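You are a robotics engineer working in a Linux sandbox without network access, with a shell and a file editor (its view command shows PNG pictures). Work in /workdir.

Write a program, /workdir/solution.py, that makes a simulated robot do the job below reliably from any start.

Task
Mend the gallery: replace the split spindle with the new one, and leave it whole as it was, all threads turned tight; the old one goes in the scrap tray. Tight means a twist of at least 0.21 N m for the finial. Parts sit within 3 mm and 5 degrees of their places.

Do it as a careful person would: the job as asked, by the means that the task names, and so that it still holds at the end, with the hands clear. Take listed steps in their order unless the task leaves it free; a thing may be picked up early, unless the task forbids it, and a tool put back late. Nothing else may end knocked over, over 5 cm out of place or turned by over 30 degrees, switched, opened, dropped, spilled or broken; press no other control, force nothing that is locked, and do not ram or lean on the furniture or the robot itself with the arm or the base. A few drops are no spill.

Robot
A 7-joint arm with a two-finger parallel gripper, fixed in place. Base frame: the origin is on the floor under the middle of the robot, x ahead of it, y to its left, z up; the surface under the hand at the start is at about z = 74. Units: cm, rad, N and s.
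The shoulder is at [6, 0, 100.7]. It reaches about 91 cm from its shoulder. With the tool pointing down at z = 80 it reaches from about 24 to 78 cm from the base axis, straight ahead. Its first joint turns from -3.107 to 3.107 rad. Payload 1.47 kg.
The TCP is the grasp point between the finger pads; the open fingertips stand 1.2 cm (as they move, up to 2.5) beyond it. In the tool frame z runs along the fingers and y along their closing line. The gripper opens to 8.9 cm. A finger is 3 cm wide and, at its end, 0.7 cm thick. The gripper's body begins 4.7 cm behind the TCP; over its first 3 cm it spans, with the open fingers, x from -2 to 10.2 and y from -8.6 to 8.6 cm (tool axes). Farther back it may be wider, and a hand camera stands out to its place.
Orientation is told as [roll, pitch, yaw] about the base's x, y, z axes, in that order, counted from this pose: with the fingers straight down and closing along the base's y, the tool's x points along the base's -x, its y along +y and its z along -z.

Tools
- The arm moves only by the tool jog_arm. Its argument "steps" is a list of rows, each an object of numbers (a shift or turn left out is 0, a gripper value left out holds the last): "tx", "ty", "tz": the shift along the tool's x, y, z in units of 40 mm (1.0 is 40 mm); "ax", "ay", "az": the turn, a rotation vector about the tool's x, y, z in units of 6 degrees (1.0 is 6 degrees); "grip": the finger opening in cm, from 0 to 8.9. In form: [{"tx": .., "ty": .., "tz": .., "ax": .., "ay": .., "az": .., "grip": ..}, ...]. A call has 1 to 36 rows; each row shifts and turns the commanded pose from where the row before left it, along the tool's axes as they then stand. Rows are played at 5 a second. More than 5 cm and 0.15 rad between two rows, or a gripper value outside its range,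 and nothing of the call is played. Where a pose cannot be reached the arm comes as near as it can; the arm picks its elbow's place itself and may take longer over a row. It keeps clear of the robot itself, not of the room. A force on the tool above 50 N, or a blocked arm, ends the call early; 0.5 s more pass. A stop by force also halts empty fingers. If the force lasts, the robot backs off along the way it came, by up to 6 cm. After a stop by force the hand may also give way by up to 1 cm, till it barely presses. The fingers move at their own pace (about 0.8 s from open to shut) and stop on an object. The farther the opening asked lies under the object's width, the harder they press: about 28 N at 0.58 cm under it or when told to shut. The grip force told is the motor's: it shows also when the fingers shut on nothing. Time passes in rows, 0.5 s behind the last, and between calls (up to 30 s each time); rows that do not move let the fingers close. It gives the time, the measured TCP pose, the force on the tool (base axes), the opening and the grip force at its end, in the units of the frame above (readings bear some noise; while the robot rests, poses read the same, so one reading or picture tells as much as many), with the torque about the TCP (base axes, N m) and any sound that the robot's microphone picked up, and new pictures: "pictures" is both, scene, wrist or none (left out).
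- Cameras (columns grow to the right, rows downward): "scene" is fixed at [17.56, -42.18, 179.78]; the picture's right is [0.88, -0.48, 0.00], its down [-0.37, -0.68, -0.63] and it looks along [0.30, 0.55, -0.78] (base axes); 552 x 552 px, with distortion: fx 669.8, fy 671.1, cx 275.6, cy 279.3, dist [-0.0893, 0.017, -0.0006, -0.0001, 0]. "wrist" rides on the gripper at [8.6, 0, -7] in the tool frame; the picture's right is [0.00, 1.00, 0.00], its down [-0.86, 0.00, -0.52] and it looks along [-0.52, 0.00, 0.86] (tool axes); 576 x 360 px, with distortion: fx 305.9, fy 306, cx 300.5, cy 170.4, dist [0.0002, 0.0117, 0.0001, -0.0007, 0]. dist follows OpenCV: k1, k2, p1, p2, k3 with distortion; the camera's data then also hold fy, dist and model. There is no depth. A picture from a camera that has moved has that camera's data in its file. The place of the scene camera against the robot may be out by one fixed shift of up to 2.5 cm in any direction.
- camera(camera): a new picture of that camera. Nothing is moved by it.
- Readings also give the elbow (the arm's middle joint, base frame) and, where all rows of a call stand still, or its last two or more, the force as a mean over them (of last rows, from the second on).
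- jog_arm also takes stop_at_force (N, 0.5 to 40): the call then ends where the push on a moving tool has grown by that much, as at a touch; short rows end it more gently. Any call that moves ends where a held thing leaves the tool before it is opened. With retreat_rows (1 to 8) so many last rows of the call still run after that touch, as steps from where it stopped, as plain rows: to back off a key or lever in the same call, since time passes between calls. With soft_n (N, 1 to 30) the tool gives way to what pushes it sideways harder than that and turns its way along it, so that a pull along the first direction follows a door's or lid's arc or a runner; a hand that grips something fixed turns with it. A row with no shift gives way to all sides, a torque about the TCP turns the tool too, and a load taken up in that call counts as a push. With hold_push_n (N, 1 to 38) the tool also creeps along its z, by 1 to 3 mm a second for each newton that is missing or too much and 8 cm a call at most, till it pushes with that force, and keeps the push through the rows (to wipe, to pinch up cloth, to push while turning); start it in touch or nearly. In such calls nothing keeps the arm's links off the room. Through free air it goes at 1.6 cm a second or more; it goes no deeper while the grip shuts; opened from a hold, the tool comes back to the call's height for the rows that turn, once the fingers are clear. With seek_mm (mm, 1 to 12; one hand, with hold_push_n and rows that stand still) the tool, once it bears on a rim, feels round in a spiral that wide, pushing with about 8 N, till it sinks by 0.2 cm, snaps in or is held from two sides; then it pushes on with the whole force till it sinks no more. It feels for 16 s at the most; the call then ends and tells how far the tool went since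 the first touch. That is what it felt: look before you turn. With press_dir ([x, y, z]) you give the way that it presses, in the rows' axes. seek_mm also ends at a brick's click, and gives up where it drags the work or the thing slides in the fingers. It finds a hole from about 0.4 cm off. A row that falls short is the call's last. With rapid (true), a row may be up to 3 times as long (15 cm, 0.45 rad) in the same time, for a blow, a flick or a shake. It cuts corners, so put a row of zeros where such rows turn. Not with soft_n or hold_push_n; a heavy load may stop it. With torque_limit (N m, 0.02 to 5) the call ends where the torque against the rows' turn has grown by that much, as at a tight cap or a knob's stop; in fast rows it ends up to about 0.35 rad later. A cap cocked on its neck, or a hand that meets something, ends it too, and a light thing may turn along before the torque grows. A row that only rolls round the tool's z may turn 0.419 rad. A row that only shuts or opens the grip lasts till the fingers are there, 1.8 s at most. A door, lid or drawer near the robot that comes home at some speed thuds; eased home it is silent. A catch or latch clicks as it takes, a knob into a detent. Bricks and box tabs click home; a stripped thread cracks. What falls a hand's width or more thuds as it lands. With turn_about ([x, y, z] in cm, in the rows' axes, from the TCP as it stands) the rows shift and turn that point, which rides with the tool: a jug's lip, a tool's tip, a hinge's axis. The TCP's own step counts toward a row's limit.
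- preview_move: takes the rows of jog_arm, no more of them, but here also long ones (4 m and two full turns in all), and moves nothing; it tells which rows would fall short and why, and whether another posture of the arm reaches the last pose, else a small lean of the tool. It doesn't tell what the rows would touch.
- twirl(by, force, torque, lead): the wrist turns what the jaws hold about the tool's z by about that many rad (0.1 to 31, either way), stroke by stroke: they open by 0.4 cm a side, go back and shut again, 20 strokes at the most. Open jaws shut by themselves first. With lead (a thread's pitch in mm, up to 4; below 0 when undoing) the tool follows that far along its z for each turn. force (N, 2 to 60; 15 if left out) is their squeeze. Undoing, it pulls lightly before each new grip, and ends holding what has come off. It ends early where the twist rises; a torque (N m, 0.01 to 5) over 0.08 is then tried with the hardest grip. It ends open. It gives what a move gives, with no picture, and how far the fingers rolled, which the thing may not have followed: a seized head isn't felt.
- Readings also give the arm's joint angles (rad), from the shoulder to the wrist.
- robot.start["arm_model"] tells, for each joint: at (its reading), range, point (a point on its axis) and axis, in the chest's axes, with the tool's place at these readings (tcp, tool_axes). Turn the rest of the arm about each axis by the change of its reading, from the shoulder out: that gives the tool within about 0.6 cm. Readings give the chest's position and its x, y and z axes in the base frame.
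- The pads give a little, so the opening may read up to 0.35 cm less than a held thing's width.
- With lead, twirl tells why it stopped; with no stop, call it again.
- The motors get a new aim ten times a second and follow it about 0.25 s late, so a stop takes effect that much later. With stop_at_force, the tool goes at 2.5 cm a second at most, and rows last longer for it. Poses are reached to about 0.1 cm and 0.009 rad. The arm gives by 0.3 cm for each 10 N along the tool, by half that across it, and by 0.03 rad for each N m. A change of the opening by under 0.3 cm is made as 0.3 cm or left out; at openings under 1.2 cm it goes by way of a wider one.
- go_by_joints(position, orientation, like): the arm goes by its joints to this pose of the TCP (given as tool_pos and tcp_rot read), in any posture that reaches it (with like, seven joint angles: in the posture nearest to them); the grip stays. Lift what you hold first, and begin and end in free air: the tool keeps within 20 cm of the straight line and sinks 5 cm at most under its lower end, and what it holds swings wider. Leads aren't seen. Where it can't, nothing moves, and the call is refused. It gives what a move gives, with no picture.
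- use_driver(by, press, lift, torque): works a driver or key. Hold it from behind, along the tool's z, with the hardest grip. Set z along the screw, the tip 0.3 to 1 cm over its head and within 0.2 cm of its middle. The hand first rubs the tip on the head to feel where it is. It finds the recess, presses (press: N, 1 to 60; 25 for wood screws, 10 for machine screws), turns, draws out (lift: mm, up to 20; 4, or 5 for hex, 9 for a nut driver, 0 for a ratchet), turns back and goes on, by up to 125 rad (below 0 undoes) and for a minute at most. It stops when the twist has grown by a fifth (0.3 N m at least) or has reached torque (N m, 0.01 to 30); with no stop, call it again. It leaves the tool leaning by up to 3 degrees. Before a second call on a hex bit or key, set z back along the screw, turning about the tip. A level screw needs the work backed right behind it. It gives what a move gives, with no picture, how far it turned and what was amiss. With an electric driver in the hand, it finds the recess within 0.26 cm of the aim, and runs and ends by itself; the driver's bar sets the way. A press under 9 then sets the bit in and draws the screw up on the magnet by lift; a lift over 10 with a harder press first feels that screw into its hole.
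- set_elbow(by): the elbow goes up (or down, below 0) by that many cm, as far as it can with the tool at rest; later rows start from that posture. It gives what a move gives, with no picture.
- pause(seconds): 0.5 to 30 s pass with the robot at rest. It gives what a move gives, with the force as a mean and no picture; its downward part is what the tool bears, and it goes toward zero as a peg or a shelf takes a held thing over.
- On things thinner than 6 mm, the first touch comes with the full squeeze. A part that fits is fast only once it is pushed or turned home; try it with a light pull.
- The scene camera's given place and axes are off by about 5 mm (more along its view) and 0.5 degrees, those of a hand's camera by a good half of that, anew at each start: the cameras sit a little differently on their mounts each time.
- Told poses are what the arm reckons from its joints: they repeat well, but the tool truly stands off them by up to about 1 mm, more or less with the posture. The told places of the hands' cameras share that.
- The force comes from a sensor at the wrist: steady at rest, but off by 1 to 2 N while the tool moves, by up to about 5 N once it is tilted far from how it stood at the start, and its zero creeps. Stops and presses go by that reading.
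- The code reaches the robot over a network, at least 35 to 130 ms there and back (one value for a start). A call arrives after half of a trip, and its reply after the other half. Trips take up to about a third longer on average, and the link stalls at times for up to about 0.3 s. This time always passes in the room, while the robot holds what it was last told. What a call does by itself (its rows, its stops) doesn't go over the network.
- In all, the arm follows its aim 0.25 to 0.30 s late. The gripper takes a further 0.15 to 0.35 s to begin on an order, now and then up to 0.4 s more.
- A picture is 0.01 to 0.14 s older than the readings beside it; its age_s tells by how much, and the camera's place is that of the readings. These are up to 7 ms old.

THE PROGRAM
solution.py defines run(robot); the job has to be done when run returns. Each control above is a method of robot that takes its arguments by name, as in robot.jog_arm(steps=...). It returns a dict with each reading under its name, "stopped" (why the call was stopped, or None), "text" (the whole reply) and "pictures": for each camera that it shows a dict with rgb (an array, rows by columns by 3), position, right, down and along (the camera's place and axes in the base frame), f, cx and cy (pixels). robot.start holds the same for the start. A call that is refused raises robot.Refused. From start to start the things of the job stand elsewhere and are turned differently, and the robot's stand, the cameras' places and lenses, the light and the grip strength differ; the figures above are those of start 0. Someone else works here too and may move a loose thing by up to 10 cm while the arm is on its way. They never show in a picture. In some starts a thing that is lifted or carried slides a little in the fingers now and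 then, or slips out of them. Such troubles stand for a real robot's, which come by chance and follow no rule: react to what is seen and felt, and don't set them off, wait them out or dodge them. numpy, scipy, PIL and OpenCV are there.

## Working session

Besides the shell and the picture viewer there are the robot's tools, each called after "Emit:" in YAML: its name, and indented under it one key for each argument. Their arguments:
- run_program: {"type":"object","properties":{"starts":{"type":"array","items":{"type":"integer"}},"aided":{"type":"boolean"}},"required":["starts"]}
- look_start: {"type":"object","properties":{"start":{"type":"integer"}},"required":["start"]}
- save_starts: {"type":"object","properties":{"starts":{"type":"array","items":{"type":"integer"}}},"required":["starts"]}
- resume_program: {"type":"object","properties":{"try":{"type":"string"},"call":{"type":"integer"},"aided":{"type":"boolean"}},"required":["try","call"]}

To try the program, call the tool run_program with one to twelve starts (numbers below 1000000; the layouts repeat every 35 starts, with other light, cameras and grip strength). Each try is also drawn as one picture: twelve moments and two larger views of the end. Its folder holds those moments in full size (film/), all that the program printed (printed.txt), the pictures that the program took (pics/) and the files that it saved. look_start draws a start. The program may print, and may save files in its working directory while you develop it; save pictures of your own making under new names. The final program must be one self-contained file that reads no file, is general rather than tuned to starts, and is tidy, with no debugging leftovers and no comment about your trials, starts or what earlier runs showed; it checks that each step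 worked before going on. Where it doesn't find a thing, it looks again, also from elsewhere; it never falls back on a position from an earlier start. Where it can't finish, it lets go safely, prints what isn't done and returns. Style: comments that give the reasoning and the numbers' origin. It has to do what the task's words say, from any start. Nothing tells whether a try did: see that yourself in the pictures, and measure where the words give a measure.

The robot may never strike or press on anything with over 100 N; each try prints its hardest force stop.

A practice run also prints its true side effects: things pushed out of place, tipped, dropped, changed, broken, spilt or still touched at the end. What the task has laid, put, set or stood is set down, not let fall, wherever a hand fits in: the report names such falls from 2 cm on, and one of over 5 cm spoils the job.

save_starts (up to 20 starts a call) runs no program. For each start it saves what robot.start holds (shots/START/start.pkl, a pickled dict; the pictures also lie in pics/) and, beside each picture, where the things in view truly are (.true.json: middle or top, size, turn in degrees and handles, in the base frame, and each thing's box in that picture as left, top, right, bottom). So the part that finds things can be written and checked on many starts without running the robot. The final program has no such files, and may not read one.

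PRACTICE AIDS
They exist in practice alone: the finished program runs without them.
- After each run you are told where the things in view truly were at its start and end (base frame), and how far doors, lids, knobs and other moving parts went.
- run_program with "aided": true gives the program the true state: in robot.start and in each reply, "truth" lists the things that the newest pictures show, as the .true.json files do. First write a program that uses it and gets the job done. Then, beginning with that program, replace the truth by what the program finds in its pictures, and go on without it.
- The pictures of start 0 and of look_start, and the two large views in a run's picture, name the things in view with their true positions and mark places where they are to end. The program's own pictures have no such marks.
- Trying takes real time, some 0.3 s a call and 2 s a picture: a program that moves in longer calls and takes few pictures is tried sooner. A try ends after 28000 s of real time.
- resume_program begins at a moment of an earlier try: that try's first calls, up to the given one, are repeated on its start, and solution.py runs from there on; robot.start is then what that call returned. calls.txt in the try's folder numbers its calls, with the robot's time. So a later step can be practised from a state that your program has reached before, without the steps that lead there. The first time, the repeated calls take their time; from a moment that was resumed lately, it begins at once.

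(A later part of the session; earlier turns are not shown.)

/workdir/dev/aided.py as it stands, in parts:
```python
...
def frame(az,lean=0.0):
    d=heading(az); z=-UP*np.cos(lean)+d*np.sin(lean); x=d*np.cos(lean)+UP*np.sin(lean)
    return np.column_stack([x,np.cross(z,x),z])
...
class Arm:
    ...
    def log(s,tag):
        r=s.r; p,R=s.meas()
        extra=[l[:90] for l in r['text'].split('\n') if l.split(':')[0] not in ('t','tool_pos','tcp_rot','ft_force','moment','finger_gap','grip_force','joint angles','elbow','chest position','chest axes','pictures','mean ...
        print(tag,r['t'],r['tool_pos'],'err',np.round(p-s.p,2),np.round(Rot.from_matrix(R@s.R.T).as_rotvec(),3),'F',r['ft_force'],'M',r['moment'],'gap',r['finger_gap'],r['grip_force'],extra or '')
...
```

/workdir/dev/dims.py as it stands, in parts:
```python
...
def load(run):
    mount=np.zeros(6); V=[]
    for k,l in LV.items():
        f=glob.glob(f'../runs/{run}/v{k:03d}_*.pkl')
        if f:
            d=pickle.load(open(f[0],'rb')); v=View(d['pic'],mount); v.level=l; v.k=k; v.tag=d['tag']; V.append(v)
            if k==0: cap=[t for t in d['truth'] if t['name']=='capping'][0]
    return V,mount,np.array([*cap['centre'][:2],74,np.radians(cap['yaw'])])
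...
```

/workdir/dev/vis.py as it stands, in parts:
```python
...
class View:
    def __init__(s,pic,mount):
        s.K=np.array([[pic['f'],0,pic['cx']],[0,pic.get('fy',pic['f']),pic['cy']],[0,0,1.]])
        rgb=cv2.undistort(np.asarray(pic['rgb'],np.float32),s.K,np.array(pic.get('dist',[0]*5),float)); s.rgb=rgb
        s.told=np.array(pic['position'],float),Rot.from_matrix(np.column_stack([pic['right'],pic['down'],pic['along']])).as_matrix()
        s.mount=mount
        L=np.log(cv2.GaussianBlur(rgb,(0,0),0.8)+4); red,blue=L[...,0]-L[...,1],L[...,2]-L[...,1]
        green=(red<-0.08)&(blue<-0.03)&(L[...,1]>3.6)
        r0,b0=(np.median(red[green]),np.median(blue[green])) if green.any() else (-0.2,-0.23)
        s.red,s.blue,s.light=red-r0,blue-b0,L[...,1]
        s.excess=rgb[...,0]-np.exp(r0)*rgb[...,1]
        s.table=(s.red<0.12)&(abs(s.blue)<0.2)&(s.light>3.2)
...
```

```bash
mkdir -p /workdir/dev/src && cd /workdir/dev/src && cat > a_geom.py <<'E'
"""Mend the gallery: swap its split spindle for the new one and put it together again.

Two finials screw on studs and hold down a capping and a top rail; the rail holds five spindles in
the base. So the order is: finials off, capping off, rail off, old spindle into the tray, new one in,
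and back again. Things are found by fitting their outlines to the wrist camera's pictures, every loose
thing is looked at again just before it is taken, and each step is checked by touch and by sight.

Units are cm, rad, N and N m. Heights within a thing count from its foot.
"""
import itertools

import cv2
import numpy as np
from scipy.spatial.transform import Rotation

UP = np.array([0.0, 0.0, 1.0])
rad = np.radians


class Stuck(Exception):
    """The job cannot go on."""


class Mishap(Exception):
    """A step went wrong in a way that looking again and trying again can mend."""


# ---------------------------------------------------------------- geometry

class Pose:
    """A place p and axes R; pose @ x carries another pose, or points, out of this frame."""

    def __init__(self, p=(0, 0, 0), R=np.eye(3)):
        self.p, self.R = np.array(p, float), R

    def __matmul__(self, other):
        if isinstance(other, Pose):
            return Pose(self @ other.p, self.R @ other.R)
        return np.asarray(other, float) @ self.R.T + self.p

    def __add__(self, shift):
        return Pose(self.p + shift, self.R)

    def inv(self):
        return Pose(-self.R.T @ self.p, self.R.T)

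    @property
    def yaw(self):
        return bearing(self.R[:, 0])


def turn(vector):
    return Rotation.from_rotvec(vector).as_matrix()


def turn_of(R):
    return Rotation.from_matrix(R).as_rotvec()


def heading(angle):
    return np.array([np.cos(angle), np.sin(angle), 0.0])


def bearing(vector):
    return np.arctan2(vector[1], vector[0])


def wrap(angle):
    return (angle + np.pi) % (2 * np.pi) - np.pi


def distance(a, b):
    return np.linalg.norm(np.subtract(a, b))


def box(length, width, low, high, x=0.0, y=0.0):
    """A box as convex pieces. Long ones are cut up, since an end may lie behind the camera."""
    cuts = np.linspace(x - length / 2, x + length / 2, 2 + int(length // 12))
    return [np.array(list(itertools.product(ends, (y - width / 2, y + width / 2), (low, high))))
            for ends in zip(cuts, cuts[1:])]


def turned(*rings, x=0.0):
    """One convex piece of lathe work, from its (height, radius) rings."""
    angles = np.linspace(0, 2 * np.pi, 24, endpoint=False)
    return [np.array([(x + r * np.cos(a), r * np.sin(a), z) for z, r in rings for a in angles])]


# ---------------------------------------------------------------- the parts
# Sizes were measured in the wrist camera's pictures. The gallery's frame lies on the table under
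# its middle, with x along it and y pointing away from the robot.

STUD_X, STUD_TOP = 15.0, 11.0
SOCKET_XS = (-10.0, -5.0, 0.0, 5.0, 10.0)
SPINDLE_SEAT, RAIL_SEAT, CAPPING_SEAT, FINIAL_SEAT = 0.6, 7.4, 8.6, 9.8
SPARE_SEAT = 0.8                 # of the new spindle in its block
PLANK = 1.2                      # thickness of rail and capping
BALL = 2.5                       # height of the finial's widest part
COLLAR = 6.7                     # height of the spindle's upper collar, where it is gripped
PITCH, THREAD_TURNS = 0.1, 6.0   # M6; turns from the thread's start to the seat

BASE = box(35.6, 7.2, 0, 2.2) + [
    piece for side in (-1, 1) for piece in
    box(4.6, 4.4, 0, 3.1, side * 18.25)                        # clamp
    + box(2.4, 2.4, 2.2, RAIL_SEAT, side * STUD_X)             # post
    + turned((RAIL_SEAT, 0.3), (STUD_TOP, 0.3), x=side * STUD_X)]
RAIL = box(33.6, 3.0, 0, PLANK)
CAPPING = box(34.8, 4.0, 0, PLANK)
FINIAL = (turned((0, 1.2), (0.7, 1.2)) + turned((0.7, 0.8), (1.2, 0.8))
          + turned((1.1, 0.8), (1.7, 1.33), (2.5, 1.39), (3.1, 1.21), (3.6, 0.87), (3.9, 0.3)))
SPINDLE = (turned((0, 0.3), (0.15, 0.4), (1.6, 0.4)) + turned((1.6, 0.78), (2.3, 0.78))
           + turned((2.3, 0.6), (3.1, 0.82), (3.5, 0.88), (4.1, 0.82), (5.6, 0.55))
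           + turned((5.6, 0.62), (6.1, 0.78), (6.8, 0.78)) + turned((6.8, 0.42), (7.3, 0.42), (7.8, 0.22)))
BLOCK = box(6.0, 6.0, 0, 2.4)
TRAY_FLOOR = 0.4
TRAY = box(10.6, 14.6, 0, TRAY_FLOOR) + [
    piece for side in (-1, 1) for piece in
    box(0.3, 14.2, 0, 3.5, x=side * 5.3) + box(10.2, 0.3, 0, 3.5, y=side * 7.3)]

# Colours, as bounds (least red, least blue, most blue) on log(R/G) and log(B/G) less the table's
# own values, which takes out the light and the camera's cast. Measured: dark wood (0.57, -0.07),
# oak (0.48, -0.25), tray (0.41, -0.88), the weathered spindle (0.25, 0.15).
WOOD = (0.32, -0.55, 0.15)
DARK_WOOD = (0.42, -0.16, 0.12)
YELLOW = (0.25, -9.0, -0.5)
GREY = (0.15, 0.04, 0.35)


class Thing:
    """A rigid part: its shape and colour, the ways it can rest, and where it was last seen."""

    def __init__(self, name, pieces, colour=WOOD, width=None, rests=()):
        self.name, self.pieces, self.colour, self.width, self.rests = name, pieces, colour, width, rests
        self.pose = None

    @property
    def upright(self):
        return self.pose.R[2, 2] > np.cos(rad(20))


class Rest:
    """A way to rest on the table: a patch (length, width, height) of the thing's colour as seen from
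    above, the thing's pose under that patch's middle, and the turn after which it looks the same."""

    def __init__(self, patch, period, pose=Pose()):
        self.patch, self.period, self.pose = patch, period, pose


def lying(length, width, foot_radius, slope):
    """The rest of a turned part on its side, its axis rising by slope from the foot."""
    pose = Pose((-length / 2, 0, foot_radius), turn([0, np.pi / 2 - slope, 0]))
    return Rest((length, width, foot_radius), 2 * np.pi, pose)
E
cat > b_vision.py <<'E'


# ---------------------------------------------------------------- sight

class View:
    """One picture, undistorted and sorted by colour. mount is the camera's shift and turn against
    its told pose; the wrist camera's views share one, which the gallery's fit fills in."""

    def __init__(self, picture, mount):
        self.K = np.array([[picture["f"], 0, picture["cx"]],
                           [0, picture.get("fy", picture["f"]), picture["cy"]], [0, 0, 1.0]])
        rgb = cv2.undistort(np.asarray(picture["rgb"], np.float32), self.K,
                            np.array(picture.get("dist", [0] * 5), float))
        axes = np.column_stack([picture["right"], picture["down"], picture["along"]])
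        self.told, self.mount = Pose(picture["position"], turn(turn_of(axes))), mount
        logs = np.log(cv2.GaussianBlur(rgb, (0, 0), 0.8) + 4)
        red, blue, light = logs[..., 0] - logs[..., 1], logs[..., 2] - logs[..., 1], logs[..., 1]
        green = (red < -0.08) & (blue < -0.03) & (light > 3.6)
        table = [np.median(x[green]) for x in (red, blue, light)] if green.any() else (-0.2, -0.23, 4.7)
        self.red, self.blue, self.light = red - table[0], blue - table[1], light - table[2]
        self.table = (self.red < 0.12) & (abs(self.blue) < 0.2) & (self.light > -1.4)
        # Zero on the table, lit or shaded, and linear in the pixels: its slope marks an edge fairly.
        self.excess = rgb[..., 0] - np.exp(table[0]) * rgb[..., 1]

    @property
    def camera(self):
        return self.told @ Pose(self.mount[:3], turn(self.mount[3:]))

    def project(self, points):
        """Pixels of points in the base frame, and the points in the camera's frame."""
        seen = self.camera.inv() @ points
        return (seen @ self.K.T)[..., :2] / np.maximum(seen[..., 2:], 1e-3), seen

    def mask(self, colour):
        # The fingers are as grey as the split spindle, but much darker.
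        floor = -0.9 if colour == GREY else -9
        return (self.red > colour[0]) & (self.blue > colour[1]) & (self.blue < colour[2]) & (self.light > floor)

    def at(self, image, points):
        """The image's values where these points (rows by columns by 3) show; 0 outside it."""
        return sample(image, self.project(points)[0])

    def hulls(self, pieces, pose):
        """For each piece in front of the camera, its outline's corners: points, pixels and depths."""
        for piece in pieces:
            points = pose @ piece
            pixels, seen = self.project(points)
            if seen[:, 2].min() > 1:
                corners = cv2.convexHull(pixels.astype(np.float32), returnPoints=False)[:, 0]
                yield points[corners], pixels[corners], seen[corners, 2]

    def cover(self, things, grow=0):
        """The pixels that these things fill."""
        image = np.zeros(self.red.shape, np.uint8)
        for thing in things:
            for _, pixels, _ in self.hulls(thing.pieces, thing.pose):
                fill(image, pixels)
        return cv2.dilate(image, np.ones((2 * grow + 1,) * 2, np.uint8)) > 0

    def outline(self, pieces, pose):
        """Points every 3 pixels along a shape's outline, with their outward directions in the picture."""
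        image = np.zeros(self.red.shape, np.uint8)
        found, normals = [np.zeros((0, 3))], [np.zeros((0, 2))]
        for points, pixels, depth in self.hulls(pieces, pose):
            fill(image, pixels)
            sides = np.roll(pixels, -1, 0) - pixels
            lengths = np.linalg.norm(sides, axis=1) + 1e-9
            run = np.r_[0, np.cumsum(lengths)]
            stations = np.arange(1.5, run[-1], 3.0)
            a = np.searchsorted(run, stations) - 1
            b = (a + 1) % len(points)
            share = (stations - run[a]) / lengths[a]
            share = share / depth[b] / ((1 - share) / depth[a] + share / depth[b])   # undo the perspective
            found.append(points[a] + share[:, None] * (points[b] - points[a]))
            normals.append(sides[a, ::-1] * [1, -1] / lengths[a, None])
        points, normals = np.vstack(found), np.vstack(normals)
        pixels = self.project(points)[0]
        keep = np.all((pixels > 8) & (pixels < np.array(image.shape[::-1]) - 9), axis=1)
        points, normals, pixels = points[keep], normals[keep], pixels[keep]
        keep = across(image, pixels, normals, [1.8, 3.5]).max(1) < 0.3   # not inside another piece
        return points[keep], normals[keep]

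    def edges(self, pixels, normals, reach, colour):
        """How far out along each normal the colour gives way to the table, and whether it does."""
        steps = np.arange(-reach - 3, reach + 3.1, 0.5)
        inside, outside, excess = (across(image, pixels, normals, steps)
                                   for image in (self.mask(colour), self.table, self.excess))
        middles = steps[6:-6]
        strength = np.maximum(excess[:, 4:-8] - excess[:, 8:-4], 0) * np.exp(-0.5 * (middles / reach) ** 2)
        strength *= (inside[:, 1:-11] > 0.5) & (outside[:, 11:-1] > 0.5)
        best = strength.argmax(1)
        window = np.take_along_axis(excess, best[:, None] + np.arange(1, 12), 1)
        slope = np.maximum(window[:, :-2] - window[:, 2:], 0) ** 2 + 1e-9
        return middles[best] + slope @ np.arange(-2, 2.1, 0.5) / slope.sum(1), strength.max(1) > 0

    def agreement(self, pieces, pose, colour, others=()):
        """The share of a shape's outline that the picture bears out, among the part that it can
        judge; None where that is too little, as when the shape is hidden or out of view."""
        points, normals = self.outline(pieces, pose)
        pixels = self.project(points)[0]
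        offset, found = self.edges(pixels, normals, 3, colour)
        good = found & (abs(offset) < 1.3)
        empty = across(self.table, pixels, normals, [-2.5])[:, 0] > 0.5
        spilt = across(self.mask(colour) & ~self.cover(others, 3), pixels, normals, [3])[:, 0] > 0.5
        judged = good | empty | spilt | found
        return good.sum() / judged.sum() if judged.sum() > max(12, 0.3 * len(points)) else None


def fill(image, corners):
    cv2.fillConvexPoly(image, np.round(corners * 8).astype(np.int32), 1, shift=3)


def sample(image, pixels):
    if not pixels.size:
        return np.zeros(pixels.shape[:2])
    pixels = np.clip(pixels, -9, 9999).astype(np.float32)
    return cv2.remap(image.astype(np.float32), pixels[..., 0], pixels[..., 1], cv2.INTER_LINEAR)


def across(image, pixels, normals, steps):
    return sample(image, pixels[:, None] + normals[:, None] * np.array(steps, float)[:, None])


# Freedoms of a fit: rows of (shift, turn) in the base frame, each as long as it is likely to be off.
ON_TABLE = np.diag([1, 1, 0, 0, 0, 0.2])[[0, 1, 5]]
ANY_HEIGHT = np.diag([1, 1, 1, 0, 0, 0.2])[[0, 1, 2, 5]]
MOUNT_DOUBT = np.array([0.3] * 3 + [rad(0.3)] * 3)   # as the robot's description gives it


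def fit(sights, pose, freedoms, colour, reach=0.8, calibrate=False):
    """Move a pose till the outline lies on the edges in all (view, pieces) pairs: Gauss-Newton with
    a search band that narrows from reach (cm). With calibrate, the views' mount is fitted too."""
    mount = sights[0][0].mount
    n = len(freedoms)
    gone = np.zeros(n)
    for band in reach * np.array([1, 1, 0.6, 0.4, 0.2, 0, 0]):
        # An edge point counts as good to 2 pixels only, as its neighbours err along with it.
        lhs, rhs = 4 * np.eye(n + 6), -4 * np.r_[gone, mount / MOUNT_DOUBT * calibrate]
        for view, pieces in sights:
            points, normals = view.outline(pieces, pose)
            if not len(points):
                continue
            pixels, seen = view.project(points)
            width = int(np.clip(band * view.K[0, 0] / np.median(seen[:, 2]), 3, 30))
            offset, found = view.edges(pixels, normals, width, colour)
            pull = np.column_stack([normals * np.diag(view.K)[:2],
                                    -np.sum(normals * (pixels - view.K[:2, 2]), 1)]) / seen[:, 2:]
            outer = pull @ view.camera.R.T
            slopes = np.hstack([np.hstack([outer, np.cross(points - pose.p, outer)]) @ freedoms.T,
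                                -np.hstack([pull, np.cross(seen, pull)]) * MOUNT_DOUBT * calibrate])
            weight = found / (1 + (4 * offset / width) ** 2)
            lhs += slopes.T @ (slopes * weight[:, None])
            rhs += slopes.T @ (offset * weight)
        step = np.linalg.solve(lhs, rhs)
        gone += step[:n]
        twist = step[:n] @ freedoms
        pose = Pose(pose.p + twist[:3], turn(twist[3:]) @ pose.R)
        mount += step[n:] * MOUNT_DOUBT
    return pose


def likely_places(view, colour, rest, centre, radius, others=(), count=3):
    """The poses within radius of centre (on the table) where the picture best shows the rest's patch
    in this colour with bare table round it, as (score, pose); 2 is a perfect score."""
    length, width, height = rest.patch
    cell = 0.5 if length > 5 and width > 2.5 else 0.25
    line = np.arange(-radius, radius, cell)
    grid = np.dstack([*np.meshgrid(line, line), np.full((len(line),) * 2, height)]) + centre
    image = view.at((view.mask(colour).astype(float) - view.table) * ~view.cover(others, 2), grid)
    half = int((np.hypot(length, width) / 2 + 2) / cell)
    x, y = np.mgrid[-half:half + 1, -half:half + 1][::-1] * cell
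    yaws = np.arange(0, rest.period, min(1.2 / length, 0.2))
    scores = []
    for yaw in yaws:
        out = np.maximum(abs(x * np.cos(yaw) + y * np.sin(yaw)) - length / 2,
                         abs(y * np.cos(yaw) - x * np.sin(yaw)) - width / 2)
        patch, ring = out < 0, (out > 0.5) & (out < 1.7)
        scores.append(cv2.filter2D(image, -1, patch / patch.sum() - ring / ring.sum(),
                                   borderType=cv2.BORDER_CONSTANT))
    best, which = np.max(scores, 0), np.argmax(scores, 0)
    places = []
    for _ in range(count):
        cell_at = np.unravel_index(best.argmax(), best.shape)
        if best[cell_at] < 0.6:
            break
        flips = (0, np.pi) if rest.period > np.pi else (0,)   # a patch does not tell head from foot
        places += [(best[cell_at], Pose(grid[cell_at] - height * UP, turn(UP * (yaws[which[cell_at]] + flip)))
                    @ rest.pose) for flip in flips]
        best[np.linalg.norm(grid - grid[cell_at], axis=2) < max(width, length / 2)] = 0
    return places
E
cat > ../t_coarse.py <<'E'
import pickle,json,time,sys
exec(open('src/a_geom.py').read()+open('src/b_vision.py').read())
whole=BASE+[Pose((0,0,RAIL_SEAT))@p for p in RAIL]+[Pose((0,0,CAPPING_SEAT))@p for p in CAPPING]+[Pose((s*15,0,FINIAL_SEAT))@p for p in FINIAL for s in (-1,1)]
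rest=Rest((34.8,4,9.8),np.pi)
for s in range(40):
    st=pickle.load(open(f'../shots/{s}/start.pkl','rb'))
    th=json.load(open(f'../shots/{s}/pics/000_scene.true.json'))['things']+json.load(open(f'../shots/{s}/pics/000_wrist.true.json'))['things']
    cap=[t for t in th if t['name']=='capping'][0]; out=[s]; t0=time.time()
    for n in ('scene','wrist'):
        v=View(st['pictures'][n],np.zeros(6)); out.append(n)
        for sc,p in likely_places(v,DARK_WOOD,rest,np.array([30,0,74.]),90):
            out.append(f"({sc:.2f} d{distance(p.p[:2],cap['centre'][:2]):.1f} y{np.degrees(wrap(2*(p.yaw-rad(cap['yaw'])))/2):.0f})")
    print(*out,round(time.time()-t0,1))
E
cd ..; python3 t_coarse.py
```

```text
0 scene (1.24 d2.5 y-1) (0.66 d16.1 y-1) wrist (1.27 d0.5 y1) (0.65 d17.5 y1) 1.1
1 scene (1.24 d2.8 y-1) (0.61 d19.6 y-1) (0.60 d20.0 y-11) wrist (0.90 d2.0 y1) (0.61 d38.5 y-1) 0.9
2 scene (1.32 d2.7 y0) (0.71 d20.2 y4) (0.70 d15.2 y0) wrist (1.20 d4.2 y-2) (0.61 d13.3 y-11) 1.0
3 scene (1.22 d1.0 y-1) (0.63 d17.5 y1) wrist (1.00 d4.0 y-1) 1.0
4 scene (1.29 d1.6 y1) (0.71 d17.1 y1) (0.65 d18.1 y1) wrist (1.32 d1.0 y1) 0.9
5 scene (1.28 d0.7 y-1) (0.75 d17.1 y7) (0.73 d18.0 y1) wrist (1.16 d1.0 y-1) (0.64 d17.5 y1) 1.0
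6 scene (1.20 d1.8 y-1) (0.79 d38.0 y-17) wrist (0.66 d19.2 y-11) (0.62 d0.5 y-1) 0.9
7 scene (1.33 d3.0 y0) (0.72 d16.0 y-2) (0.68 d20.1 y-7) wrist (0.74 d8.2 y4) 0.9
8 scene (1.29 d1.6 y-1) (0.69 d18.0 y1) (0.63 d17.1 y3) wrist (1.32 d0.5 y1) (0.61 d17.5 y1) 0.9
9 scene (1.32 d2.0 y-1) (0.74 d34.5 y1) (0.70 d15.5 y1) wrist (1.06 d1.6 y1) 0.9
10 scene (1.26 d1.5 y0) (0.65 d17.9 y4) (0.64 d17.5 y0) wrist (1.45 d0.6 y0) (0.71 d17.1 y0) (0.69 d18.3 y4) 1.0
11 scene (1.19 d1.6 y-1) (0.62 d19.0 y-1) wrist (0.75 d0.5 y-1) (0.70 d18.2 y-9) 0.9
12 scene (1.31 d2.5 y1) (0.70 d59.8 y-21) (0.65 d15.7 y-5) wrist (1.19 d1.4 y1) (0.70 d16.5 y1) 1.0
13 scene (1.10 d2.5 y-1) wrist (0.85 d0.7 y-1) (0.60 d18.0 y-3) 0.9
14 scene (1.05 d3.0 y-1) (0.76 d22.9 y27) (0.71 d14.5 y5) wrist (1.31 d0.5 y1) 0.9
15 scene (1.29 d1.6 y1) (0.83 d19.0 y7) (0.73 d16.0 y1) wrist (1.18 d0.7 y-1) 1.0
16 scene (1.31 d2.5 y-1) (0.81 d19.6 y-1) (0.68 d15.5 y1) wrist 0.9
17 scene (1.07 d3.5 y-1) wrist (1.40 d1.0 y1) (0.64 d17.5 y1) (0.61 d17.5 y-1) 1.0
18 scene (1.27 d2.7 y1) wrist (1.30 d0.5 y1) (0.66 d17.5 y1) (0.62 d17.5 y-1) 0.9
19 scene (1.33 d1.5 y1) (0.77 d17.6 y-1) (0.69 d19.5 y-9) wrist (1.39 d0.5 y-1) (0.68 d17.6 y5) (0.63 d17.5 y1) 0.9
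20 scene (1.38 d2.2 y0) (0.74 d16.5 y0) wrist (1.30 d0.5 y0) (0.75 d17.2 y-2) 0.9
21 scene (1.25 d3.2 y1) (0.65 d19.6 y-1) (0.64 d21.5 y-9) wrist (0.88 d0.7 y1) (0.64 d39.3 y1) 0.9
22 scene (1.46 d2.1 y0) (0.66 d18.8 y0) wrist (1.37 d0.5 y0) 1.0
23 scene (1.29 d2.5 y-1) (0.70 d15.0 y3) (0.69 d20.0 y1) wrist (1.30 d0.7 y1) (0.62 d17.0 y-1) 0.9
24 scene (1.30 d2.0 y-1) (0.73 d17.6 y1) (0.64 d17.6 y-1) wrist (1.20 d1.8 y1) (0.68 d16.5 y1) (0.67 d42.2 y1) 0.9
25 scene (1.31 d1.0 y1) (0.74 d17.5 y1) (0.60 d17.6 y1) wrist (1.09 d2.7 y1) 1.0
26 scene (1.28 d2.2 y-1) (0.72 d15.5 y1) (0.63 d19.5 y1) wrist (1.12 d5.0 y1) 0.9
27 scene (1.30 d1.1 y-1) (0.70 d16.5 y1) wrist (1.36 d1.1 y1) (0.62 d17.0 y-1) (0.60 d18.0 y1) 0.9
28 scene (1.41 d2.1 y1) (0.75 d19.5 y1) (0.65 d15.5 y-1) wrist (0.70 d0.5 y1) 0.9
29 scene (1.28 d3.8 y1) (0.73 d21.1 y1) (0.65 d14.0 y1) wrist (1.28 d0.7 y-1) (0.68 d17.0 y-1) (0.64 d18.0 y-1) 0.9
30 scene (1.36 d1.6 y1) (0.77 d16.0 y-1) (0.71 d19.5 y-1) wrist (0.91 d0.7 y1) 0.9
31 scene (1.35 d1.6 y-1) (0.73 d17.1 y1) (0.62 d18.1 y3) wrist (0.68 d1.0 y-1) (0.66 d18.7 y-11) 0.9
32 scene (1.23 d0.7 y-1) (0.71 d19.0 y-3) (0.61 d67.8 y-90) wrist (1.36 d0.5 y-1) (0.64 d17.5 y1) 1.0
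33 scene (1.10 d1.1 y1) wrist (1.38 d0.5 y1) (0.62 d17.5 y-1) (0.61 d17.5 y-1) 1.0
34 scene (1.35 d1.1 y1) (0.73 d17.0 y1) (0.69 d18.1 y3) wrist (0.95 d1.1 y1) 0.9
35 scene (1.29 d3.2 y1) (0.71 d36.7 y1) (0.65 d14.6 y1) wrist (1.13 d0.5 y-1) (0.66 d40.0 y1) (0.64 d37.0 y-1) 1.0
36 scene (1.16 d3.0 y-1) (0.68 d20.5 y-3) wrist (1.31 d0.5 y1) (0.65 d17.5 y1) 0.9
37 scene (1.34 d0.7 y-2) (0.66 d17.0 y0) (0.64 d18.4 y-4) wrist (1.22 d0.7 y-2) 1.0
38 scene (1.46 d1.1 y-1) (0.72 d18.5 y1) (0.64 d16.5 y-1) wrist 0.9
39 scene (1.40 d3.2 y-1) (0.67 d20.1 y1) (0.65 d15.1 y-1) wrist (1.34 d0.7 y1) (0.63 d18.0 y-1) (0.62 d17.0 y-1) 0.9
```

```bash
cd /workdir/dev/src && cat > c_arm.py <<'E'


# ---------------------------------------------------------------- the arm
# The fingers always close along a level line, so a pose of the hand is a place, an azimuth (where
# its camera side faces) and a lean (of the fingers from straight down toward that azimuth).

FINGERS_DOWN = np.diag([-1.0, 1.0, -1.0])   # the tool's axes at roll = pitch = yaw = 0
CAMERA, CAMERA_ALONG = np.array([8.6, 0, -7.0]), np.array([-0.52, 0, 0.854])   # in the tool's frame
LOOK_DOWN = rad(31)   # the lean at which the camera looks straight down
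OPEN = 8.9


def hand_axes(azimuth, lean):
    z = heading(azimuth) * np.sin(lean) - UP * np.cos(lean)
    x = heading(azimuth) * np.cos(lean) + UP * np.sin(lean)
    return np.column_stack([x, np.cross(z, x), z])


def hand_at(point, azimuth, lean=0.0, beyond=0.0):
    """The pose that has this point so far beyond the TCP."""
    R = hand_axes(azimuth, lean)
    return Pose(point - beyond * R[:, 2], R)


def hand_angles(pose):
    return bearing(pose.R[:, 1]) + np.pi / 2, np.arctan2(pose.R[2, 0], -pose.R[2, 2])


def hand_points(gap):
    """Points that fill the hand with its fingers this far open, in the tool's frame."""
    half = gap / 2
    blocks = [((-2.6, 2.6), (-half - 4.2, half + 4.2), (-7.7, -4.7)),   # body and finger links
              ((-3.8, 3.8), (-3.8, 3.8), (-16, -7.7)),                  # wrist
              ((-6.3, -3.8), (-3, 3), (-13.5, -8)),                     # box at its back
              ((3, 11), (-2.5, 2.5), (-10.5, -6.3))]                    # camera
    for thick, span in ((0.8, (0.3, 2.45)), (1.3, (-2, 0.3)), (2.2, (-4.7, -2.8))):   # fingers, from the tip
        blocks += [((-1.5, 1.5), (side * half, side * (half + thick)), span) for side in (-1, 1)]
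    return np.array([point for block in blocks for point in itertools.product(
        *[np.linspace(a, b, 2 + int(abs(b - a) / 1.5)) for a, b in block])])


class Arm:
    """Moves the hand. Rows count from the pose last commanded, so that pose is kept in aim."""

    LEAST_STRETCH, MOST_STRETCH = 20.0, 63.6   # shoulder to wrist; the links give 64.9 at most

    def __init__(self, robot):
        self.robot, self.reading = robot, robot.start
        self.shoulder = np.add(robot.start["chest position"],
                               np.array(robot.start["arm_model"]["point"][1]) @ robot.start["chest axes"])
        self.aim = self.pose
        self.opening = self.gap

    @property
    def pose(self):
        return Pose(self.reading["tool_pos"],
                    Rotation.from_euler("xyz", self.reading["tcp_rot"]).as_matrix() @ FINGERS_DOWN)

    @property
    def gap(self):
        return self.reading["finger_gap"]

    def outward(self, point):
        return bearing(point - self.shoulder)

    def twist(self, pose):
        """How far the last joint stands from its middle; it ends at 3.05 rad either way."""
        return wrap(hand_angles(pose)[0] - self.outward(pose.p))

    def stretch(self, pose):
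        # By the arm's model the wrist lies 24.67 behind the TCP and 7.6 off the tool's axis.
        back = pose.p - 24.67 * pose.R[:, 2] - self.shoulder
        along = back @ pose.R[:, 2]
        return np.hypot(along, distance(back, along * pose.R[:, 2]) - 7.6)

    def reaches(self, pose):
        most_twist = 2.62 if abs(hand_angles(pose)[1]) < rad(8) else 1.9
        return self.LEAST_STRETCH < self.stretch(pose) <= self.MOST_STRETCH and abs(self.twist(pose)) < most_twist

    def drawn_in(self, pose):
        """The pose, brought as far toward the shoulder as the arm's length asks."""
        for _ in range(60):
            if self.stretch(pose) <= self.MOST_STRETCH:
                break
            pose = pose + -0.3 * heading(self.outward(pose.p))
        return pose

    def line(self, start, end, step):
        """Poses along a straight line, turning the way that keeps the last joint off its ends."""
        (azimuth, lean), end_lean = hand_angles(start), hand_angles(end)[1]
        swing = self.twist(end) - self.twist(start) + wrap(self.outward(end.p) - self.outward(start.p))
        count = max(1, distance(start.p, end.p) / step, np.hypot(swing, end_lean - lean) / 0.13)
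        return [hand_at(start.p + s * (end.p - start.p), azimuth + s * swing, lean + s * (end_lean - lean))
                for s in np.linspace(0, 1, int(np.ceil(count)) + 1)[1:]]

    def follow(self, poses, grip=None, **options):
        """Play one row for each pose; False if the call was stopped on the way."""
        for first in range(0, len(poses), 36):
            rows, path = [], [self.aim]
            for pose in poses[first:first + 36]:
                # The robot rounds each row; rounding it here lets the next row make up for that.
                change = path[-1].inv() @ pose
                shift, spin = np.round(change.p, 2), np.round(turn_of(change.R), 4)
                rows.append(dict(zip(("tx", "ty", "tz", "ax", "ay", "az"),
                                     np.r_[shift / 4, spin / rad(6)].tolist())))
                path.append(path[-1] @ Pose(shift, turn(spin)))
            if grip is not None:
                rows[0]["grip"] = self.opening = float(grip)
            self.reading = self.robot.jog_arm(steps=rows, pictures="none", **options)
            self.aim = path[-1]
            if self.reading["stopped"]:
                self.aim = self.nearest(path)
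                return False
            if self.miss(self.aim) > 1.0:   # a row fell short
                self.aim = self.pose
                return False
        return True

    def miss(self, pose):
        """How far the hand is from this pose, a turn counting as at a lever of 15 cm."""
        off = self.pose.inv() @ pose
        return np.linalg.norm(off.p) + 15 * np.linalg.norm(turn_of(off.R))

    def nearest(self, path):
        """After a stop the command lies on the path, as far along it as the hand got."""
        k = int(np.argmin([self.miss(pose) for pose in path]))
        close = path[max(k - 1, 0):k + 2]
        return min((a @ Pose(s * (a.inv() @ b).p, turn(s * turn_of(a.R.T @ b.R)))
                    for a, b in zip(close, close[1:]) for s in np.linspace(0, 1, 41)), key=self.miss)

    def move(self, goal, step=3.0, **options):
        return self.follow(self.line(self.aim, goal, step), **options)

    def grip(self, opening):
        self.follow([self.aim], grip=opening)

    def rest(self):
        """Stand still for a moment; gives the mean force and moment."""
        self.follow([self.aim] * 3)
        return np.array(self.reading["ft_force"]), np.array(self.reading["moment"])

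    def settle(self, goal):
        """In free air, go to the goal and take out what the hand stands off it (up to 0.1 cm)."""
        self.move(goal)
        for _ in range(2):
            self.rest()
            if self.miss(goal) < 0.07:
                break
            self.aim = self.pose
            self.follow([goal])

    def unwind(self):
        """Turn the hand on the spot to face outward, elbow up and the last joint in its middle."""
        pose = hand_at(self.pose.p, self.outward(self.pose.p))
        try:
            self.reading = self.robot.go_by_joints(
                position=pose.p.tolist(),
                orientation=Rotation.from_matrix(pose.R @ FINGERS_DOWN).as_euler("xyz").tolist(),
                like=[float(self.outward(pose.p)), 0.3, 0, 1.6, 0, 1.2, 0])
            self.aim = pose
        except self.robot.Refused:
            self.aim = self.pose
            self.move(pose)
E
cat > d_bench.py <<'E'


# ---------------------------------------------------------------- what stands on the table

class Bench:
    """The things of the job, and maps (1 cm cells, in the gallery's frame) of bare table and of the
    instruction card that stands behind the gallery."""

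    HALF = 65

    def __init__(self):
        self.base = Thing("base", BASE)
        self.spindles = [Thing("spindle", SPINDLE) for _ in SOCKET_XS]
        self.rail = Thing("top rail", RAIL, WOOD, 3.0, [Rest((33.6, 3.0, PLANK), np.pi)])
        self.capping = Thing("capping", CAPPING, WOOD, 4.0, [Rest((34.8, 4.0, PLANK), np.pi)])
        self.finials = [Thing("finial", FINIAL, WOOD, 2.73,
                              [Rest((2.5, 2.5, 2.0), 0.1), lying(3.9, 2.5, 1.17, rad(6))]) for _ in range(2)]
        self.spare = Thing("new spindle", SPINDLE, WOOD, 1.6, [lying(7.8, 1.4, 0.9, 0)])
        self.block = Thing("spindle block", BLOCK, WOOD, rests=[Rest((6.0, 6.0, 2.4), np.pi / 2)])
        self.tray = Thing("scrap tray", TRAY, YELLOW, rests=[Rest((11.0, 15.0, 3.0), np.pi)])
        self.things = [self.base, *self.spindles, self.rail, self.capping, *self.finials,
                       self.spare, self.block, self.tray]
        self.seats = {thing: Pose(place) for thing, place in [
            (self.base, (0, 0, 0)), (self.rail, (0, 0, RAIL_SEAT)), (self.capping, (0, 0, CAPPING_SEAT)),
            *zip(self.finials, [(STUD_X, 0, FINIAL_SEAT), (-STUD_X, 0, FINIAL_SEAT)]),
            *zip(self.spindles, [(x, 0, SPINDLE_SEAT) for x in SOCKET_XS])]}
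        self.fitted = set(self.seats)   # the things that sit in their seats
        self.gallery = None
        line = np.arange(-self.HALF, self.HALF + 1.0)
        self.cells = np.dstack([*np.meshgrid(line, line), np.zeros((len(line),) * 2)])
        self.bare = np.zeros(self.cells.shape[:2], bool)
        self.white = self.bare.copy()
        self.to_card = np.full(self.bare.shape, 99.0)

    def known(self, *but):
        return [thing for thing in self.things if thing.pose is not None and thing not in but]

    def seat(self, thing):
        return self.gallery @ self.seats[thing]

    def assembly(self):
        """The gallery's pieces as it now stands, in its own frame."""
        return [self.seats[thing] @ piece for thing in self.things if thing in self.fitted for piece in thing.pieces]

    def set_gallery(self, pose):
        self.gallery = pose
        for thing in self.fitted:
            thing.pose = self.seat(thing)

    def chart(self, view):
        """Add what this view shows to the maps."""
        cells = self.gallery @ self.cells
        self.bare |= view.at(view.table, cells) > 0.9
        white = (view.light > 0.25) & (abs(view.red - 0.22) < 0.12) & (abs(view.blue - 0.15) < 0.17)
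        self.white |= (view.at(white, cells) > 0.9) & (self.cells[..., 1] > 5)
        card = cv2.morphologyEx((self.white & ~self.bare).astype(np.uint8), cv2.MORPH_OPEN, np.ones((2, 2)))
        card = cv2.morphologyEx(card, cv2.MORPH_CLOSE, np.ones((9, 9)))   # over its drawings
        self.to_card = np.minimum(cv2.distanceTransform(1 - card, cv2.DIST_L2, 5), 99) \
            - cv2.distanceTransform(card, cv2.DIST_L2, 5)

    def room(self, points, *but):
        """The least distance from these points (base frame) to the card and to all things but those named."""
        local = self.gallery.inv() @ points
        # The card is a tent 26.5 high whose face falls back by 0.36 for each cm of height.
        column, row = np.clip(np.round(local[:, :2]).astype(int) + self.HALF, 0, 2 * self.HALF).T
        least = np.maximum(self.to_card[row, column] + 0.33 * local[:, 2], local[:, 2] - 27).min()
        low = points[local[:, 2] < 18]   # nothing else stands higher than the finials
        for thing in self.known(*but):
            inside = thing.pose.inv() @ low
            for piece in thing.pieces:
                beyond = np.maximum(np.maximum(piece.min(0) - inside, inside - piece.max(0)), 0)
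                least = min(least, np.linalg.norm(beyond, axis=1).min(initial=99))
        return least

    def free_places(self, thing, margin, booked):
        """Cells where the thing can lie along the gallery with this margin (x, y) of bare table round it,
        clear of all other things and of the booked (thing, pose) pairs."""
        taken = (~self.bare).astype(np.uint8)
        for other, pose in [(other, other.pose) for other in self.known(thing)] + booked:
            for piece in other.pieces:
                corners = (self.gallery.inv() @ (pose @ piece))[:, :2] + self.HALF
                fill(taken, cv2.convexHull(corners.astype(np.float32))[:, 0])
        half = np.round(np.vstack(thing.pieces).max(0)[:2] + margin).astype(int)
        return self.cells[cv2.dilate(taken, np.ones(2 * half[::-1] + 1, np.uint8)) == 0]
E
```

```text
(no output)
```

```bash
cd /workdir/dev/src; ls -la; wc -l *; tail -5 d_bench.py
```

```text
total 44
drwxr-xr-x 2 agent agent  4096 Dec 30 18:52 .
drwxr-xr-x 3 agent agent  4096 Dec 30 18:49 ..
-rw-r--r-- 1 agent agent  5794 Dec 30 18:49 a_geom.py
-rw-r--r-- 1 agent agent 10407 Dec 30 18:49 b_vision.py
-rw-r--r-- 1 agent agent  7514 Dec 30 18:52 c_arm.py
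-rw-r--r-- 1 agent agent  4815 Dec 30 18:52 d_bench.py
  152 a_geom.py
  190 b_vision.py
  163 c_arm.py
   84 d_bench.py
  589 total
            for piece in other.pieces:
                corners = (self.gallery.inv() @ (pose @ piece))[:, :2] + self.HALF
                fill(taken, cv2.convexHull(corners.astype(np.float32))[:, 0])
        half = np.round(np.vstack(thing.pieces).max(0)[:2] + margin).astype(int)
        return self.cells[cv2.dilate(taken, np.ones(2 * half[::-1] + 1, np.uint8)) == 0]
```

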